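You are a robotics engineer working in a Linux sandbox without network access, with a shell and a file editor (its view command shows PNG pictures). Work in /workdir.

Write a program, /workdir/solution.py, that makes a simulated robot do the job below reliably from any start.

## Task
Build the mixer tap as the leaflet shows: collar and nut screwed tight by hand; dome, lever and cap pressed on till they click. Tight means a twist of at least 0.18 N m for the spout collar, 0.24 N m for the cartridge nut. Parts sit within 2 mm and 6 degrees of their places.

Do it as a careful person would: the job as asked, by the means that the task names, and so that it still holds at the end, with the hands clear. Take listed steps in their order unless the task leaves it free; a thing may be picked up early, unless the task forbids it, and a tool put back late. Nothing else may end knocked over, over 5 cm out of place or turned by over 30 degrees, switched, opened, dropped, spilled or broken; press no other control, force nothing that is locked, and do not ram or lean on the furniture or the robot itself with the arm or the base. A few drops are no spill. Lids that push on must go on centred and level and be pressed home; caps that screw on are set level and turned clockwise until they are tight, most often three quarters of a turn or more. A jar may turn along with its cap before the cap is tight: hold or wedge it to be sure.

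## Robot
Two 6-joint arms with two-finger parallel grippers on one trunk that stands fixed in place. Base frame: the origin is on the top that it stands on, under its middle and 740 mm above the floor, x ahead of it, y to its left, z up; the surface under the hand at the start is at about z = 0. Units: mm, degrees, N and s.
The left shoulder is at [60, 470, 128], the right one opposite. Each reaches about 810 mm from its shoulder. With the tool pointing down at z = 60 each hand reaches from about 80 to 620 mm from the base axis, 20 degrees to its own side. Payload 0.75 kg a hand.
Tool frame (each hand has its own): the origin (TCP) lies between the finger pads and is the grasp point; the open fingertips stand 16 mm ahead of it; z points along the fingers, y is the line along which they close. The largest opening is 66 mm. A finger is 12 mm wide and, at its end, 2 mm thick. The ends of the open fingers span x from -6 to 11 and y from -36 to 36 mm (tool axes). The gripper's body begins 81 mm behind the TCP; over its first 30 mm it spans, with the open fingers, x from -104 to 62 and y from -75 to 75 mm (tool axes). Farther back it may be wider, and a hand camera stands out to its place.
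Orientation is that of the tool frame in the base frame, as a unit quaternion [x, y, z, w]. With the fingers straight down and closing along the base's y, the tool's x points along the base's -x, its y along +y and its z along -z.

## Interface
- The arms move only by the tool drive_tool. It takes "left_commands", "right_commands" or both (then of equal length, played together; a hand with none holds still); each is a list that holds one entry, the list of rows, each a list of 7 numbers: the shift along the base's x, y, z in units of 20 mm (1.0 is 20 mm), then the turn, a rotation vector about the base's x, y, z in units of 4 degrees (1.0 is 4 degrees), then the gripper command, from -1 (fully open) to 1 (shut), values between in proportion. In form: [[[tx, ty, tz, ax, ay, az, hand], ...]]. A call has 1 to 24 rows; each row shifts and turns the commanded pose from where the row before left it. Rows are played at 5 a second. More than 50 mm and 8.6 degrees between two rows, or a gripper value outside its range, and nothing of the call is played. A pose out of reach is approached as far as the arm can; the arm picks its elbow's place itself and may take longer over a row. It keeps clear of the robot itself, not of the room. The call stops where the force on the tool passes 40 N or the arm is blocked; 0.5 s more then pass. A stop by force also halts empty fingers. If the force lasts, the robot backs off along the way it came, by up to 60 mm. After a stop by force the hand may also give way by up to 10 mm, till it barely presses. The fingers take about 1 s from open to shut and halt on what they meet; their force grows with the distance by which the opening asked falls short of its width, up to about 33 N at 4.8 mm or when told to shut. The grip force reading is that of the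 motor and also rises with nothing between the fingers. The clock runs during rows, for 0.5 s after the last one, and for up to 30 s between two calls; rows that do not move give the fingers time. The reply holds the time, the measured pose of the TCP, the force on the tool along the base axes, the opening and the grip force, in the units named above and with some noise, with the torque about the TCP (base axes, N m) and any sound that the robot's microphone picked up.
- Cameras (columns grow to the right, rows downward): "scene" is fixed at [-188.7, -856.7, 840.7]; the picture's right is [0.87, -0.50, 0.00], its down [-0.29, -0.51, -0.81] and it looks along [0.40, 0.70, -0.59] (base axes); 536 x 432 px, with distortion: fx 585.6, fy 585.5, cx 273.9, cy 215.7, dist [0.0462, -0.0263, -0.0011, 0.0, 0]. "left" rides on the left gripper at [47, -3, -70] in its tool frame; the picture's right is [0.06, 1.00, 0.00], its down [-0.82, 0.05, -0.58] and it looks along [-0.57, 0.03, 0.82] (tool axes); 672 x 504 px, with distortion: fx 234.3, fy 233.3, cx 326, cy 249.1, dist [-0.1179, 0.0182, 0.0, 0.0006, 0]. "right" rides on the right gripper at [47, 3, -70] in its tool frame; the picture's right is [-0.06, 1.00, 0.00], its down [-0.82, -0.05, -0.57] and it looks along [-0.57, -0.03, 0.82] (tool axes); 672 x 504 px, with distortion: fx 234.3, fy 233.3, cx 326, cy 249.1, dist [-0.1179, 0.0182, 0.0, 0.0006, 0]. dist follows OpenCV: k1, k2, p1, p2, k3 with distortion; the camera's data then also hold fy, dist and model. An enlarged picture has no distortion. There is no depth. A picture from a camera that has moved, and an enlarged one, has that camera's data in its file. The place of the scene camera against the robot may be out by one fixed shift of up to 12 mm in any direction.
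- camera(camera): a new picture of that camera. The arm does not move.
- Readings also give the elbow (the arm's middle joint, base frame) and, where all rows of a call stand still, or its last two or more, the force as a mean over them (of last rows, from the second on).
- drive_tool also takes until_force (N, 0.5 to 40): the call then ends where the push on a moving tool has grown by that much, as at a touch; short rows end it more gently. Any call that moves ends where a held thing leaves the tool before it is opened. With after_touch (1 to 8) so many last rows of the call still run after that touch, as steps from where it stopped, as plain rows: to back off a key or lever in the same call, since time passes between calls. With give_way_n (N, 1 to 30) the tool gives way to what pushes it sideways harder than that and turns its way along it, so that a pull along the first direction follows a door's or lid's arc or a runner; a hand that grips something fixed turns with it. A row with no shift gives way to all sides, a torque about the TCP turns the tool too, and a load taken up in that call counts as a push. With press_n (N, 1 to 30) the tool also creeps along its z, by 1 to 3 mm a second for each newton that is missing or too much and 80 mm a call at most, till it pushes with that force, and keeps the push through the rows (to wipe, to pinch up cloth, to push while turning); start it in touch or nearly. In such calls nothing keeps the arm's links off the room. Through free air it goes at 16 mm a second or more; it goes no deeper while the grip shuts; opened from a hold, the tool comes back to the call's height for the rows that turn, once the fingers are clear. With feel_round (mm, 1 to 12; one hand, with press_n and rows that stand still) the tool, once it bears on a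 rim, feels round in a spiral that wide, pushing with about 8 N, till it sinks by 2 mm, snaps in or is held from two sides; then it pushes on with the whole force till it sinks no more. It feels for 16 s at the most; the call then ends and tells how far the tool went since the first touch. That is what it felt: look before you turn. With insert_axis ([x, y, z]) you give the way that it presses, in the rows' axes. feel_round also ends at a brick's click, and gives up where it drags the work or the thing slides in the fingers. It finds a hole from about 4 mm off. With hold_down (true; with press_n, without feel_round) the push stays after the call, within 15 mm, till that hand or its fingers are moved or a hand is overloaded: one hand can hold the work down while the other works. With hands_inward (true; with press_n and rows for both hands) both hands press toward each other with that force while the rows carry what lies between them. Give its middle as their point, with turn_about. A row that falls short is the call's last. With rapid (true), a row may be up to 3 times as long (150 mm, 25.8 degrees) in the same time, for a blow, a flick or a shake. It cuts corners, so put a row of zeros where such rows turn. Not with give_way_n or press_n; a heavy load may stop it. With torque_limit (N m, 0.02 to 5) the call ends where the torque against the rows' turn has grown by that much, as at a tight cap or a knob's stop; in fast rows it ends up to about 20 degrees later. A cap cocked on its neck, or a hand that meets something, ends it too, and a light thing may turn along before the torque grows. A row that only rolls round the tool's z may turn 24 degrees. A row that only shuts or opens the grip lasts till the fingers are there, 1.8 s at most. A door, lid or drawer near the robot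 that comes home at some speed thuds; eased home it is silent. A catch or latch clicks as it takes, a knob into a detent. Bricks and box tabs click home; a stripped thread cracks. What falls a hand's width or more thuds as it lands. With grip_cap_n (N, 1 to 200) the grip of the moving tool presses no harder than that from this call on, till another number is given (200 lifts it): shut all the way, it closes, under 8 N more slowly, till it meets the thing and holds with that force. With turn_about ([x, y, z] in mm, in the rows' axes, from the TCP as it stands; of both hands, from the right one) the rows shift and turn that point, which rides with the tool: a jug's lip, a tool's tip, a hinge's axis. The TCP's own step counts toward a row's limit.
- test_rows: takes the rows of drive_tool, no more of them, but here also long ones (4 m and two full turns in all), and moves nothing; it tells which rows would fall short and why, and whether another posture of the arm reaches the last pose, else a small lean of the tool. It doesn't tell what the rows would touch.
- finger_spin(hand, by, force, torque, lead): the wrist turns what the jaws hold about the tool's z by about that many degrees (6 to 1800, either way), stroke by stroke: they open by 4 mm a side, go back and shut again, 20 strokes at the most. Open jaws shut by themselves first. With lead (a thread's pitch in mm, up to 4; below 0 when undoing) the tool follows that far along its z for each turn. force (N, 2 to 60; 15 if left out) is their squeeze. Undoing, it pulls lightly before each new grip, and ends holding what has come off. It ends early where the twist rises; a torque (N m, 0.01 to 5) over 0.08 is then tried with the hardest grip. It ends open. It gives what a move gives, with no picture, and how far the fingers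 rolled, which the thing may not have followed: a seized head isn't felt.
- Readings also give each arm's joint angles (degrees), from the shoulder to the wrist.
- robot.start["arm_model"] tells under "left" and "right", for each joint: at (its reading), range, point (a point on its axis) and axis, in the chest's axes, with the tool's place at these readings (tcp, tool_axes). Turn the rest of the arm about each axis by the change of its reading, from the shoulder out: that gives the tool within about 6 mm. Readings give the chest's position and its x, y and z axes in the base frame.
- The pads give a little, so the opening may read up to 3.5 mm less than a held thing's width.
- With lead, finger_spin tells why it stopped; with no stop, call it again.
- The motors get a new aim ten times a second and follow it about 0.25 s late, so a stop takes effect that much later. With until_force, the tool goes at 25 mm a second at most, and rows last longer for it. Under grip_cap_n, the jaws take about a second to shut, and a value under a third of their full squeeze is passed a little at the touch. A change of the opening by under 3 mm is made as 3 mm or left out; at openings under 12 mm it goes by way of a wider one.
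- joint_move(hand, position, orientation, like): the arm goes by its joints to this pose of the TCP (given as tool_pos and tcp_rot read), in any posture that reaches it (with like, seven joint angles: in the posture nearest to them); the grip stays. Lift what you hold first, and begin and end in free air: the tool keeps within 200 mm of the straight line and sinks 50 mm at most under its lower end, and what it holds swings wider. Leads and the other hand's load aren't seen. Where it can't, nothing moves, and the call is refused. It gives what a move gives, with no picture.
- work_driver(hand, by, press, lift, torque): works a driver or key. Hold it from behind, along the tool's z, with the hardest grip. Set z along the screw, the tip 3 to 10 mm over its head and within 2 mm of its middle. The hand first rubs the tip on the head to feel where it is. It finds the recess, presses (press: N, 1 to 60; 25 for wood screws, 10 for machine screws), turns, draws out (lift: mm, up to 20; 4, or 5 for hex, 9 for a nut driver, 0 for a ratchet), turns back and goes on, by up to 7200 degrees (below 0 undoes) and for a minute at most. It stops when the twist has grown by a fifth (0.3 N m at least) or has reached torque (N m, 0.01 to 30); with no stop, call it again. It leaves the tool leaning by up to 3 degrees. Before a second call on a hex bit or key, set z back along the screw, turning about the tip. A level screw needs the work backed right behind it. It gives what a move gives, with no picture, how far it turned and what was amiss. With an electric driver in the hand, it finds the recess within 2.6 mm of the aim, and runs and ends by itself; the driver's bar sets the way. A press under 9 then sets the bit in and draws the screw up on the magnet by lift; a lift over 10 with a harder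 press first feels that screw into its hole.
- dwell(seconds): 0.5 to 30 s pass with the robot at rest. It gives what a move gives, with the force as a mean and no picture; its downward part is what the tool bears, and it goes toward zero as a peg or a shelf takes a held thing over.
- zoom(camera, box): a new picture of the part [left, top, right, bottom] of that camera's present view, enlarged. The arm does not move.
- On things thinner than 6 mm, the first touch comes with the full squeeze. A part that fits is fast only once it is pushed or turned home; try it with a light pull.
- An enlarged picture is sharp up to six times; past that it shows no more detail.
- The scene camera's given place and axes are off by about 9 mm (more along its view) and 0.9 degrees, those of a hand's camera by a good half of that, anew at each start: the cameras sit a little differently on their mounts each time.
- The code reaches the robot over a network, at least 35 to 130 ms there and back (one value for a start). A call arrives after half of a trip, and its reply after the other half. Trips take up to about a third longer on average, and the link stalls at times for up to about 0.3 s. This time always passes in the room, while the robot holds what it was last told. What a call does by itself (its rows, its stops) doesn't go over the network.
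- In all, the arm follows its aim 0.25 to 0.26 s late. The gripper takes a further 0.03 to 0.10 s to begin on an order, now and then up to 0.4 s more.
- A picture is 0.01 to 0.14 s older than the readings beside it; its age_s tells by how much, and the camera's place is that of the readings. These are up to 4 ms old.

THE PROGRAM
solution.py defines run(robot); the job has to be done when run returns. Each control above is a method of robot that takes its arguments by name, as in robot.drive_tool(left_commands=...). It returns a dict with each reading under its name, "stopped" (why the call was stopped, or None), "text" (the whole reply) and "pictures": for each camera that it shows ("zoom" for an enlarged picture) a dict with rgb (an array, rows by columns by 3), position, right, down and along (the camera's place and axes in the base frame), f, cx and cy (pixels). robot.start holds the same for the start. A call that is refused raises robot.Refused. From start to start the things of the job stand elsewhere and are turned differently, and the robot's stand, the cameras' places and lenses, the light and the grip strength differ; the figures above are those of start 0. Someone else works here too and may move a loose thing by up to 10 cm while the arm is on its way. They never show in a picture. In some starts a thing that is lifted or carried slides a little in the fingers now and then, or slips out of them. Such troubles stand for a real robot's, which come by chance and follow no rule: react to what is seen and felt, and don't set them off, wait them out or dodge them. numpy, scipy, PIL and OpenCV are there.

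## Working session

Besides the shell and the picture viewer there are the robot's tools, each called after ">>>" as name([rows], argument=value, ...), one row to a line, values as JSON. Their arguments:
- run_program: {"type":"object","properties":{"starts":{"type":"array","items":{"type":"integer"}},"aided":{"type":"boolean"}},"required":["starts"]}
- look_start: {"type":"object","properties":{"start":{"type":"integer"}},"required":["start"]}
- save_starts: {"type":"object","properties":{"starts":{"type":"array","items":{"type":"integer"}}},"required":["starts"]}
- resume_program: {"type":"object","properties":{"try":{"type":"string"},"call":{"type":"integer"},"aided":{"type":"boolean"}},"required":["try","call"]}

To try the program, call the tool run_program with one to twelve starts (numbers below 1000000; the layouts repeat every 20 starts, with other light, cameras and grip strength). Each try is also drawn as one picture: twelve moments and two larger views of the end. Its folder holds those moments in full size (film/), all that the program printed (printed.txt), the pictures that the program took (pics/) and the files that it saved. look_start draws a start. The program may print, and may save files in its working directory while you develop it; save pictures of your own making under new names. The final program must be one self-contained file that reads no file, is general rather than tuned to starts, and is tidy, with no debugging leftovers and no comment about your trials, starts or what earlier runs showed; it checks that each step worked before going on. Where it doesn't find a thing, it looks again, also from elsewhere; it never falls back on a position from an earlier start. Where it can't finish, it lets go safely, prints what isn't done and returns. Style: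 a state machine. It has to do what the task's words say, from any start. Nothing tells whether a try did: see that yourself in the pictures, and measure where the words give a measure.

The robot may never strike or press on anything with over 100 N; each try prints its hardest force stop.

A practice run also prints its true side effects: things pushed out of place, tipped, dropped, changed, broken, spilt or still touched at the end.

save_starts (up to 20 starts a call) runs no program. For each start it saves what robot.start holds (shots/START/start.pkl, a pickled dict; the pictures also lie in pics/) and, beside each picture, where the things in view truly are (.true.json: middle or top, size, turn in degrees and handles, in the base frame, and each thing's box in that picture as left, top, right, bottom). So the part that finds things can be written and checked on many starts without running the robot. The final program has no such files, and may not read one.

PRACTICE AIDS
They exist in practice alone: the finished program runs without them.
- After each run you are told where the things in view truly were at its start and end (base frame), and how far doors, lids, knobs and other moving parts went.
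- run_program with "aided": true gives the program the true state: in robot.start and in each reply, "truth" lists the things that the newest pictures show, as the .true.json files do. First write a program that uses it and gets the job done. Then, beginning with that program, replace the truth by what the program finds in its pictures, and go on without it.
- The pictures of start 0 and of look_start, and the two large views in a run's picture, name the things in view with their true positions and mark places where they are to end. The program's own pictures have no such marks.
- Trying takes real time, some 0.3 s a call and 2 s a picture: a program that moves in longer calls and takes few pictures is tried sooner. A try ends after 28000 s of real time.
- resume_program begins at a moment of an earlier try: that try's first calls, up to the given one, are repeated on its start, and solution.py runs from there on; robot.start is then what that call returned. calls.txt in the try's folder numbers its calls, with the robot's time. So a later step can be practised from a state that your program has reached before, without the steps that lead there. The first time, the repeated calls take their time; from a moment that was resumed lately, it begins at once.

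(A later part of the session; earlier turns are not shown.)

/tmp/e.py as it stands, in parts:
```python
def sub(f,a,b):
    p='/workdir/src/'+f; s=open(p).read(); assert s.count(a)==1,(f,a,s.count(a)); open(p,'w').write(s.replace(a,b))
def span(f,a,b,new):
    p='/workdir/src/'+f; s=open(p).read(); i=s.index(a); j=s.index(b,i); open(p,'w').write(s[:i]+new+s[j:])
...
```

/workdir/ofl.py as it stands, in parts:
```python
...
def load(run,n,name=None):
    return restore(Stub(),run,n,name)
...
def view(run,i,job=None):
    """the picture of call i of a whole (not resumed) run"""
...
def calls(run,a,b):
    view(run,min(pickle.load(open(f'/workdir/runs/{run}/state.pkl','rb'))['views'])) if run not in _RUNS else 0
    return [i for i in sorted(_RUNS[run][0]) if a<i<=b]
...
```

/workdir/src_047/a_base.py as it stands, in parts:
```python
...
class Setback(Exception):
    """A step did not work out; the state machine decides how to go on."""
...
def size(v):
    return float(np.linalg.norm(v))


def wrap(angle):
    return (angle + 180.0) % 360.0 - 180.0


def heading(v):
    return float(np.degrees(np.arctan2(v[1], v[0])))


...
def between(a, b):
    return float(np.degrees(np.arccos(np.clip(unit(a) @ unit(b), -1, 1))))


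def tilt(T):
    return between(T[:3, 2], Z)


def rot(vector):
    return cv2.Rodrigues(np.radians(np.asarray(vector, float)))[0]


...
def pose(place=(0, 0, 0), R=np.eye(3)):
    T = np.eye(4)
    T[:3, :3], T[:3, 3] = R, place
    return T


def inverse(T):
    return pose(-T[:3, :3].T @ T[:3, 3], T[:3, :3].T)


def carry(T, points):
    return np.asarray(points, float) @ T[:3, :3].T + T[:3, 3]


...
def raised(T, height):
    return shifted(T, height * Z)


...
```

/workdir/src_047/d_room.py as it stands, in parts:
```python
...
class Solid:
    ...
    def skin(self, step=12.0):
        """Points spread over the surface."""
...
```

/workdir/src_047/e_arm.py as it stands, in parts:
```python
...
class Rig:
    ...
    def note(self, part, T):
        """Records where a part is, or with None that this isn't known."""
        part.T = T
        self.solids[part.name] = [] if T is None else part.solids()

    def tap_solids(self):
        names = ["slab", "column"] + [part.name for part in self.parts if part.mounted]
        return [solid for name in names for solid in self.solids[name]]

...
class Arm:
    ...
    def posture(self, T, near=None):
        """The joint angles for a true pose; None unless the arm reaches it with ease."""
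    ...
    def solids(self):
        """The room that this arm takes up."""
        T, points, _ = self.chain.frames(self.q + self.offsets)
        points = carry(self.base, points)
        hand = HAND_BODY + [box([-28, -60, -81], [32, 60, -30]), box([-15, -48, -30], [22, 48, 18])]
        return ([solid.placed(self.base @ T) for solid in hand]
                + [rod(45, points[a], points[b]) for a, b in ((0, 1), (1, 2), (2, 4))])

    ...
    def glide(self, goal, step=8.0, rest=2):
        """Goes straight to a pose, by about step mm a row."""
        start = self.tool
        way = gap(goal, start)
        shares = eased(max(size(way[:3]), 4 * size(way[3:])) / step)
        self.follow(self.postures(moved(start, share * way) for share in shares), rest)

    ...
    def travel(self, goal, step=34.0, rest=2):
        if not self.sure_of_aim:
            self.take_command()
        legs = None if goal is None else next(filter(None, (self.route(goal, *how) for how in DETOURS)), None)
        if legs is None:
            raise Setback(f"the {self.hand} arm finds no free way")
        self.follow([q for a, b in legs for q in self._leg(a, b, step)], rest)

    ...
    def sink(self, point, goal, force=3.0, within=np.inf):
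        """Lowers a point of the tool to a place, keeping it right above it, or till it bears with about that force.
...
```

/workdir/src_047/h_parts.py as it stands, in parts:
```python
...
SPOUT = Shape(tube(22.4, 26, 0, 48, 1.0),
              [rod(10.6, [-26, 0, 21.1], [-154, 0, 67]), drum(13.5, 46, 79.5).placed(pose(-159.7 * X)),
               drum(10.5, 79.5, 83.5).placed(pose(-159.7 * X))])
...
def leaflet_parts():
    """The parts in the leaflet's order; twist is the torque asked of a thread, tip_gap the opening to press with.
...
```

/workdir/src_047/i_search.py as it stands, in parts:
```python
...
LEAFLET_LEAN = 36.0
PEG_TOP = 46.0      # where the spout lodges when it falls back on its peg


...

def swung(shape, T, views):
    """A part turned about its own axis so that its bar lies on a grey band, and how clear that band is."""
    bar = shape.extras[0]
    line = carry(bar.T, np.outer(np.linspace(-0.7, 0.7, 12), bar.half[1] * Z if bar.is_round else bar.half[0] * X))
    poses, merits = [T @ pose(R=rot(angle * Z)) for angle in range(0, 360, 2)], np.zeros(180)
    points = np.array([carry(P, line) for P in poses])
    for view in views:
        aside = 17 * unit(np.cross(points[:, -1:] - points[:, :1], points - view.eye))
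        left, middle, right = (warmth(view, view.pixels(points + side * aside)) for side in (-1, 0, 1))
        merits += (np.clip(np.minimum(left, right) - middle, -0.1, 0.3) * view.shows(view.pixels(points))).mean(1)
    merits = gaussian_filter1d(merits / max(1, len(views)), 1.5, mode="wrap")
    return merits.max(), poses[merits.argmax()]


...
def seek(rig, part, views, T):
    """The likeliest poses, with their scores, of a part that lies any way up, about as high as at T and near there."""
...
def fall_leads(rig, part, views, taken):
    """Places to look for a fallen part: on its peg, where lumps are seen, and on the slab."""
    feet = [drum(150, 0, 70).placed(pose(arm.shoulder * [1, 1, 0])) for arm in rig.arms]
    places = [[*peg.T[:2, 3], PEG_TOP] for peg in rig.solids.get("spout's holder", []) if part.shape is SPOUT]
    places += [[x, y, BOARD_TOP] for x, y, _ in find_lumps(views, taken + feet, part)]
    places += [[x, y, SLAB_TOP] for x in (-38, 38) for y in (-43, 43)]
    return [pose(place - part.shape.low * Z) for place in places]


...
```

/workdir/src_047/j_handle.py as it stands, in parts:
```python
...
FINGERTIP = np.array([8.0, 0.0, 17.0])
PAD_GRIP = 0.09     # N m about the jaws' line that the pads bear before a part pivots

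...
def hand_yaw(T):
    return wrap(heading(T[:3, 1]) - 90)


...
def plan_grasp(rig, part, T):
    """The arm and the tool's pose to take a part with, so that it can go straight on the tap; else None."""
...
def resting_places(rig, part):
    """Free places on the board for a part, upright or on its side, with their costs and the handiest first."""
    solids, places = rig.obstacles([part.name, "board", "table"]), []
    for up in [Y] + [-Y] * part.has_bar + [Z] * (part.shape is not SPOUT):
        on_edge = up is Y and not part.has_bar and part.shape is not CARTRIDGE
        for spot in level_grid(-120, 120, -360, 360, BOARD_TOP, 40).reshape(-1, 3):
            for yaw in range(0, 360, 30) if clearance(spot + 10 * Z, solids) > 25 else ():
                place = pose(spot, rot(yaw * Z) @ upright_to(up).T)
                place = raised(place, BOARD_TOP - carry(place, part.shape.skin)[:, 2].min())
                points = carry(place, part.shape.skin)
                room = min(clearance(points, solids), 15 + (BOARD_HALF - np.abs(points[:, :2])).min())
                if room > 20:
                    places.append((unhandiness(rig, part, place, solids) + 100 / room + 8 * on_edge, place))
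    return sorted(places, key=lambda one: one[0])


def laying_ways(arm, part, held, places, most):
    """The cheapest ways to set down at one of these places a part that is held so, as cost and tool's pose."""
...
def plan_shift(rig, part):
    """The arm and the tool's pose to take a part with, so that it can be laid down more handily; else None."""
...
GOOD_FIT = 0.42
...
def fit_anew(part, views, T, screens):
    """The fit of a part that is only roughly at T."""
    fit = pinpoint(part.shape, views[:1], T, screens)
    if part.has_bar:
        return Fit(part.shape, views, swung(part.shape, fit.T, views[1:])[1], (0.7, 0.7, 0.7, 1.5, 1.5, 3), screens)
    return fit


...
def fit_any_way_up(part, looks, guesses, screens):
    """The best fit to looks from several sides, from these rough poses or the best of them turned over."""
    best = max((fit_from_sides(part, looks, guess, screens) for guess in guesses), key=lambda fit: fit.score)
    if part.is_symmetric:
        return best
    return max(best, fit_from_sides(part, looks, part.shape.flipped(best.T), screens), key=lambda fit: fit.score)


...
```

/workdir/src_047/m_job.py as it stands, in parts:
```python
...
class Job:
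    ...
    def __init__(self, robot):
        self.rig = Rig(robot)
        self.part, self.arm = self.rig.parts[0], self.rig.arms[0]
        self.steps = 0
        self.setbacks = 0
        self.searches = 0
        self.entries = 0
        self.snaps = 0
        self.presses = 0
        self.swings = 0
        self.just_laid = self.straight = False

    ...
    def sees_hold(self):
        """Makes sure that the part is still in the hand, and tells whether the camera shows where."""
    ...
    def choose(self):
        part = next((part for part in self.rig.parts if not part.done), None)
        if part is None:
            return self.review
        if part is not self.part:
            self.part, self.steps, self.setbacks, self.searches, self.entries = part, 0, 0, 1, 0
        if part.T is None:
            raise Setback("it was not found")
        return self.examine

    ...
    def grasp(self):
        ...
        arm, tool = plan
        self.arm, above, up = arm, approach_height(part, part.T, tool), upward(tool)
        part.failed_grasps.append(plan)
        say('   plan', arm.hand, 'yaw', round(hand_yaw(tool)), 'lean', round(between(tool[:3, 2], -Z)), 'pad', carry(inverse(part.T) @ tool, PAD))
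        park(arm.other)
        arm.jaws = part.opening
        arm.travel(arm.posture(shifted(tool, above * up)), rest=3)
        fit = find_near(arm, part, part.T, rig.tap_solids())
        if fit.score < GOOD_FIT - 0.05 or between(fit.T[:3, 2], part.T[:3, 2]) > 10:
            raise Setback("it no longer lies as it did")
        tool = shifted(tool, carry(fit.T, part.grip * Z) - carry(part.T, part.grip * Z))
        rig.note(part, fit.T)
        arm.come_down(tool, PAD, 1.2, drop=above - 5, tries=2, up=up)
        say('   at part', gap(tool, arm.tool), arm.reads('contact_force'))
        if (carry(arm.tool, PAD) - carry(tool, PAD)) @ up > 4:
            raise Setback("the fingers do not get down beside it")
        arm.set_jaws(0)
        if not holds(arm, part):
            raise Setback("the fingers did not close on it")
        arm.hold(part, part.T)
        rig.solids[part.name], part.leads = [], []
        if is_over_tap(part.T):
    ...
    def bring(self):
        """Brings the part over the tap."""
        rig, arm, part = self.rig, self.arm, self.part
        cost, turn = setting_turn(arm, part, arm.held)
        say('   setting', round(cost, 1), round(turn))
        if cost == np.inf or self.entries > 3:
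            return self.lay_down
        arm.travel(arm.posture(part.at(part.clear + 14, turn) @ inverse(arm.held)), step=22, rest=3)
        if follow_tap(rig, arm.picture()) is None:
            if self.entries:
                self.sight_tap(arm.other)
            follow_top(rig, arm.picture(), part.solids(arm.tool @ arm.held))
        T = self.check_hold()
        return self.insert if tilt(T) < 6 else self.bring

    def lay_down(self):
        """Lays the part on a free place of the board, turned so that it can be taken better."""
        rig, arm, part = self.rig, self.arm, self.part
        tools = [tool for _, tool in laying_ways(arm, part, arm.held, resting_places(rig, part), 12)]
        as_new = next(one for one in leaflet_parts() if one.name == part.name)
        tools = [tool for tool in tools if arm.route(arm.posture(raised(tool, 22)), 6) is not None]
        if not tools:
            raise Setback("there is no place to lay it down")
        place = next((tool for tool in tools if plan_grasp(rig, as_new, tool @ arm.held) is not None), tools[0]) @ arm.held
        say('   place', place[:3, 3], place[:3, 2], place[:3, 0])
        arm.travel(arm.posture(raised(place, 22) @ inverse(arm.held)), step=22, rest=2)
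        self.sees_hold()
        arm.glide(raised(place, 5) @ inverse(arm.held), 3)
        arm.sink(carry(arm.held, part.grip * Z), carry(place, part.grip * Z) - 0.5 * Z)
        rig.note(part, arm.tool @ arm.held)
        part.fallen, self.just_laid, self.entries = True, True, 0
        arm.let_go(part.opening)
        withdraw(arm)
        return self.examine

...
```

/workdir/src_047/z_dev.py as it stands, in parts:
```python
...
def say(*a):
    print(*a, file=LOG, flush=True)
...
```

View /workdir/v/m.png

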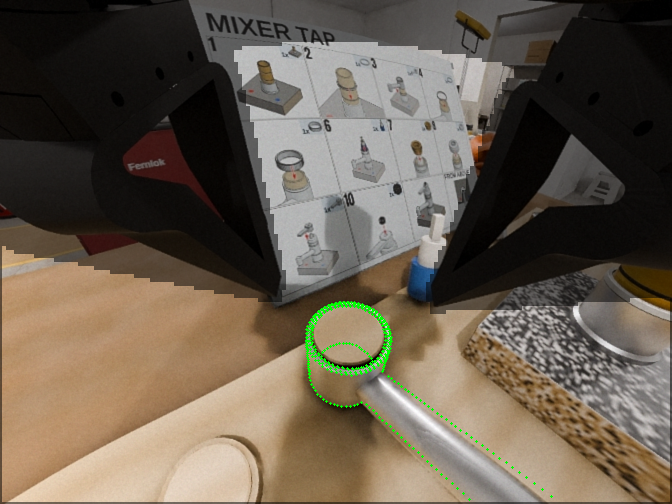

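```bash
cd /workdir && export OMP_NUM_THREADS=1 OPENBLAS_NUM_THREADS=1 && cat ed.py - > /tmp/e.py <<'E'
sub('i_search.py','''def swung(shape, T, views):
    """A part turned about its own axis so that its bar lies on a grey band, and how clear that band is."""
''','''def swung(shape, T, views, trust=0.0):
    """A part turned about its own axis so that its bar lies on a grey band, and how clear that band is.

    trust is the lead that bands get which lie about as T has the bar.
    """
''')
sub('i_search.py','''1.5, mode="wrap")
    return merits.max()''','''1.5, mode="wrap") + trust * (np.abs(wrap(angles)) < 15)
    return merits.max()''')
sub('i_search.py','''    poses, merits = [T @ pose(R=rot(angle * Z)) for angle in range(0, 360, 2)], np.zeros(180)
''','''    angles, merits = np.arange(0, 360, 2), np.zeros(180)
    poses = [T @ pose(R=rot(angle * Z)) for angle in angles]
''')
sub('j_handle.py','''swung(part.shape, fit.T, views[1:])[1]''','''swung(part.shape, fit.T, views[1:], 0.06)[1]''')
sub('m_job.py','''        if fit.score < GOOD_FIT - 0.05 or between(fit.T[:3, 2], part.T[:3, 2]) > 10:
            raise Setback("it no longer lies as it did")
''','''        if fit.score < GOOD_FIT - 0.05 or between(fit.T[:3, 2], part.T[:3, 2]) > 10:
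            raise Setback("it no longer lies as it did")
        if part.has_bar and between(fit.T[:3, 0], part.T[:3, 0]) > 12:
            rig.note(part, fit.T)
            raise Setback("its bar points another way")
''')
sub('i_search.py','''PEG_TOP = 46.0      # where the spout lodges when it falls back on its peg
''','''PEG_PERCHES = (46.0, 62.0)      # heights at which the spout lodges when it falls back on its peg
''')
sub('i_search.py','''    places = [[*peg.T[:2, 3], PEG_TOP] for peg in rig.solids.get("spout's holder", []) if part.shape is SPOUT]
''','''    pegs = rig.solids.get("spout's holder", []) if part.shape is SPOUT else []
    places = [[*peg.T[:2, 3], height] for peg in pegs for height in PEG_PERCHES]
''')
E
python /tmp/e.py; grep -n "def wrap" -A3 src/a_base.py; cat > t78.py <<'E'
from ofl import *
import time
run='047_start415'
job,state=load(run,135,'locate'); rig,part=job.rig,job.part; shape=part.shape
ids=calls(run,135,146); vs=[view(run,i,job) for i in ids]
for v in vs: v.screens=[]
looks=[vs[0:2],vs[2:4],vs[4:6]]
T=raised(part.T,16); rig.note(part,None); target=carry(T,shape.core)
found=seek(rig,part,[w for _,w in looks],T)
near=[(s,U) for s,U in found if size(carry(U,shape.core)-target)<25]
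fit=fit_any_way_up(part,looks,[T]+[U for _,U in near[:7]],rig.tap_solids())
print(fit.score,fit.T[:3,3],tilt(fit.T),heading(fit.T[:3,0]))
rig.note(part,fit.T); part.fallen=True
print(rig.solids["spout's holder"][0].T[:3,3],rig.solids["spout's holder"][0].half)
t=time.time(); p=plan_grasp(rig,part,part.T); print('direct',p and (p[0].hand,hand_yaw(p[1]),between(p[1][:3,2],-Z)),time.time()-t)
p=plan_shift(rig,part); print('shift',p and (p[0].hand,hand_yaw(p[1]),between(p[1][:3,2],-Z)),time.time()-t)
# tipped resting pose
for a in range(14,26):
    P=pose(R=rot(-a*Y)); h=carry(P,shape.hull)[:,2].min(); b=carry(P,np.vstack([e.skin(3.) for e in shape.extras]))[:,2].min(); print(a,round(h,1),round(b,1),end='; ')
E
python t78.py
```

```text
38:def wrap(angle):
39-    return (angle + 180.0) % 360.0 - 180.0
40-
41-
    runners spout [(0.38, [37.0, 168.0, 66.0], 38), (0.17, [65.0, 179.0, 35.0], 137), (0.1, [39.0, 164.0, 58.0], 150)]
    sides [122. 171.  89.] 10 [(0.2, 651), (0.21, 681), (0.23, 605)]
    sides [109. 169.  97.] 37 [(0.51, 691), (0.55, 704), (0.57, 685)]
    sides [109. 169.  96.] 143 [(0.35, 676), (0.5, 652), (0.5, 603)]
    sides [105. 165.  97.] 153 [(0.23, 608), (0.33, 572), (0.31, 528)]
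    sides [107. 169.  90.] 91 [(0.18, 725), (0.29, 724), (0.3, 652)]
    sides [109. 161. 103.] 45 [(0.27, 686), (0.36, 697), (0.28, 658)]
    sides [103. 160.  97.] 61 [(0.33, 607), (0.25, 777), (0.25, 496)]
    sides [120. 181.  95.] 58 [(0.33, 538), (0.3, 770), (0.32, 590)]
    sides [109. 169.  96.] 143 [(0.36, 670), (0.49, 652), (0.52, 598)]
0.5363151517235393 [122.42 171.31  78.55] 36.80275237512744 -1.0975685553458665
[120.27 170.73  30.91] [26.   30.91]
direct ('left', -109.51223744482078, 39.33817901410214) 1.0078802108764648
shift None 4.333996534347534
14 -6.3 2.7; 15 -6.7 -0.4; 16 -7.2 -3.5; 17 -7.6 -6.6; 18 -8.0 -9.8; 19 -8.5 -12.9; 20 -8.9 -16.0; 21 -9.3 -19.1; 22 -9.7 -22.2; 23 -10.2 -25.3; 24 -10.6 -28.4; 25 -11.0 -31.5; 
```

```bash
cd /workdir && export OMP_NUM_THREADS=1 OPENBLAS_NUM_THREADS=1 && cat ed.py - > /tmp/e.py <<'E'
sub('j_handle.py','''    for up in [Y] + [-Y] * part.has_bar + [Z] * (part.shape is not SPOUT):
''','''    for up in [Y] + [-Y] * part.has_bar + [rot(SPOUT_TIPS * Y * (part.shape is SPOUT)) @ Z]:
''')
sub('j_handle.py','''PAD_GRIP = 0.09 ''','''SPOUT_TIPS = 17.5   # degrees, when it stands on its sleeve and on the end of its bar
PAD_GRIP = 0.09 ''')
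sub('m_job.py','''        """Lays the part on a free place of the board, turned so that it can be taken better."""''',
'''        """Lays the part on a free place of the board, turned so that it can be taken better, or else straight down."""''')
span('m_job.py','''        if not tools:
            raise Setback("there is no place''','''        rig.note(part, arm.tool @ arm.held)
        part.fallen, self''','''        if tools:
            place = next((tool for tool in tools if plan_grasp(rig, as_new, tool @ arm.held) is not None), tools[0]) @ arm.held
            say('   place', place[:3, 3], place[:3, 2], place[:3, 0])
            arm.travel(arm.posture(raised(place, 22) @ inverse(arm.held)), step=22, rest=2)
            self.sees_hold()
            arm.glide(raised(place, 5) @ inverse(arm.held), 3)
        else:
            place = raised(arm.tool @ arm.held, -carry(arm.tool, arm.cargo)[:, 2].min())
        arm.sink(carry(arm.held, part.grip * Z), carry(place, part.grip * Z) - 0.5 * Z)
''')
sub('m_job.py','''        self.entries = 0
''','''        self.arrivals = self.entries = 0
''')
sub('m_job.py','''            self.part, self.steps, self.setbacks, self.searches, self.entries = part, 0, 0, 1, 0
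''','''            self.part, self.searches = part, 1
            self.steps = self.setbacks = self.arrivals = self.entries = 0
''')
sub('m_job.py','''        if cost == np.inf or self.entries > 3:
''','''        self.arrivals += 1
        if cost == np.inf or self.entries > 3 or self.arrivals > 8:
''')
sub('m_job.py','''        part.fallen, self.just_laid, self.entries = True, True, 0
''','''        part.fallen = self.just_laid = True
        self.arrivals = self.entries = 0
''')
E
cat ed.py | head -20; python /tmp/e.py; sed -n '/def lay_down/,/return self.examine/p' src/m_job.py; cat > t79.py <<'E'
from ofl import *
import time
job,state=load('047_start403',111,'lay_down'); rig,arm,part=job.rig,job.arm,job.part
pl=resting_places(rig,part); print(len(pl),[(round(c,1),T[:3,3].round(),round(tilt(T)),round(heading(T[:3,0]))) for c,T in pl[:4]])
as_new=leaflet_parts()[1]
for c,tool in laying_ways(arm,part,arm.held,pl,12): T=tool@arm.held; p=plan_grasp(rig,as_new,T); print(round(c,1),T[:3,3].round(),round(tilt(T)),round(heading(T[:3,0])),p and p[0].hand)
job,state=load('047_start403',98,'grasp'); rig,arm,part=job.rig,job.arm,job.part
E
python t79.py
```

```text
def sub(f,a,b):
    p='/workdir/src/'+f; s=open(p).read(); assert s.count(a)==1,(f,a,s.count(a)); open(p,'w').write(s.replace(a,b))
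def span(f,a,b,new):
    p='/workdir/src/'+f; s=open(p).read(); i=s.index(a); j=s.index(b,i); open(p,'w').write(s[:i]+new+s[j:])
    def lay_down(self):
        """Lays the part on a free place of the board, turned so that it can be taken better, or else straight down."""
        rig, arm, part = self.rig, self.arm, self.part
        tools = [tool for _, tool in laying_ways(arm, part, arm.held, resting_places(rig, part), 12)]
        as_new = next(one for one in leaflet_parts() if one.name == part.name)
        tools = [tool for tool in tools if arm.route(arm.posture(raised(tool, 22)), 6) is not None]
        if tools:
            place = next((tool for tool in tools if plan_grasp(rig, as_new, tool @ arm.held) is not None), tools[0]) @ arm.held
            say('   place', place[:3, 3], place[:3, 2], place[:3, 0])
            arm.travel(arm.posture(raised(place, 22) @ inverse(arm.held)), step=22, rest=2)
            self.sees_hold()
            arm.glide(raised(place, 5) @ inverse(arm.held), 3)
        else:
            place = raised(arm.tool @ arm.held, -carry(arm.tool, arm.cargo)[:, 2].min())
        arm.sink(carry(arm.held, part.grip * Z), carry(place, part.grip * Z) - 0.5 * Z)
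        rig.note(part, arm.tool @ arm.held)
        part.fallen = self.just_laid = True
        self.arrivals = self.entries = 0
        arm.let_go(part.opening)
        withdraw(arm)
        return self.examine
56 [(np.float64(3.3), array([  40., -360.,   38.]), 90, 0), (np.float64(4.5), array([ 40., 160.,  20.]), 18, 0), (np.float64(4.8), array([-80., 320.,  38.]), 90, 90), (np.float64(5.1), array([ -80., -280.,   38.]), 90, 180)]
7.3 [ 40. 160.  20.] 18 0 right
7.8 [-120. -160.   20.] 18 -90 right
8.0 [ 40. 200.  20.] 18 30 right
9.6 [-120.  360.   20.] 18 -180 left
9.7 [-80. 360.  20.] 18 -180 left
10.4 [-120.  120.   20.] 18 -150 None
10.5 [-40. 360.  20.] 18 -180 left
11.7 [120. 360.  20.] 18 0 left
12.2 [ 80. 360.  20.] 18 0 left
26.5 [-120.  160.   20.] 18 -180 None
27.3 [-120.  120.   20.] 18 -180 None
28.2 [ 40. 360.  20.] 18 0 left
```

```bash
cd /workdir && ls && cat build.sh && ls exp && wc -l src/*.py
```

```text
__pycache__
build.sh
cal.py
cal2.py
cal3.py
cal4.py
cal_005_start1.pkl
cal_006_start0.pkl
cal_006_start3.pkl
cal_008_start1.pkl
cal_008_start5.pkl
data.py
dev_045.py
drag.py
dry.py
dv.py
dyn.py
dyn2.py
dyn3.py
dyn4.py
dyn5.py
dyn6.py
ed.py
exp
final_044.py
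geo.py
hull.py
kin.py
lagdump.py
lagsets.pkl
lib0.py
lib1.py
map0.pkl
meas.py
mont.py
mounts.pkl
off.py
ofl.py
pics
runs
shots
slab1.pkl
solution.py
src
src_030
src_031
src_032
src_035
src_037
src_039
src_043
src_044
src_047
src_old1
src_old2
start0
strip.py
t1.py
t10.py
t11.py
t12.py
t13.py
t14.py
t15.py
t16.py
t17.py
t18.py
t19.py
t2.py
t20.py
t21.py
t22.py
t23.py
t24.py
t25.py
t26.py
t27.py
t28.py
t29.py
t3.py
t30.py
t31.py
t32.py
t33.py
t34.py
t34b.py
t35.py
t36.py
t37.py
t38.py
t39.py
t4.py
t40.py
t41.py
t42.py
t43.py
t44.py
t45.py
t46.py
t47.py
t48.py
t49.py
t5.py
t50.py
t51.py
t52.py
t53.py
t54.py
t55.py
t56.py
t57.py
t58.py
t59.py
t6.py
t60.py
t61.py
t62.py
t63.py
t64.py
t65.py
t66.py
t67.py
t68.py
t69.py
t7.py
t70.py
t71.py
t72.py
t73.py
t74.py
t75.py
t76.py
t77.py
t78.py
t79.py
t8.py
t9.py
v
#!/bin/sh
# build.sh [experiment.py]: with an argument builds a development version
cd /workdir
if [ -n "$1" ]; then cat src/[a-y]_*.py src/z_dev.py "$@" > solution.py; else python strip.py; fi
python -m py_compile solution.py
common.py
drag.py
drops.py
e1.py
e10.py
e11.py
e12.py
e2.py
e3.py
e4.py
e5.py
e6.py
e7.py
e8.py
e9.py
feel.py
full.py
late.py
looks.py
r1007.py
   215 src/a_base.py
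   177 src/b_slab.py
    63 src/c_chain.py
   105 src/d_room.py
   408 src/e_arm.py
   106 src/f_survey.py
   189 src/g_shape.py
    82 src/h_parts.py
   299 src/i_search.py
   306 src/j_handle.py
   205 src/l_screw.py
   436 src/m_job.py
    73 src/z_dev.py
  2664 total
```

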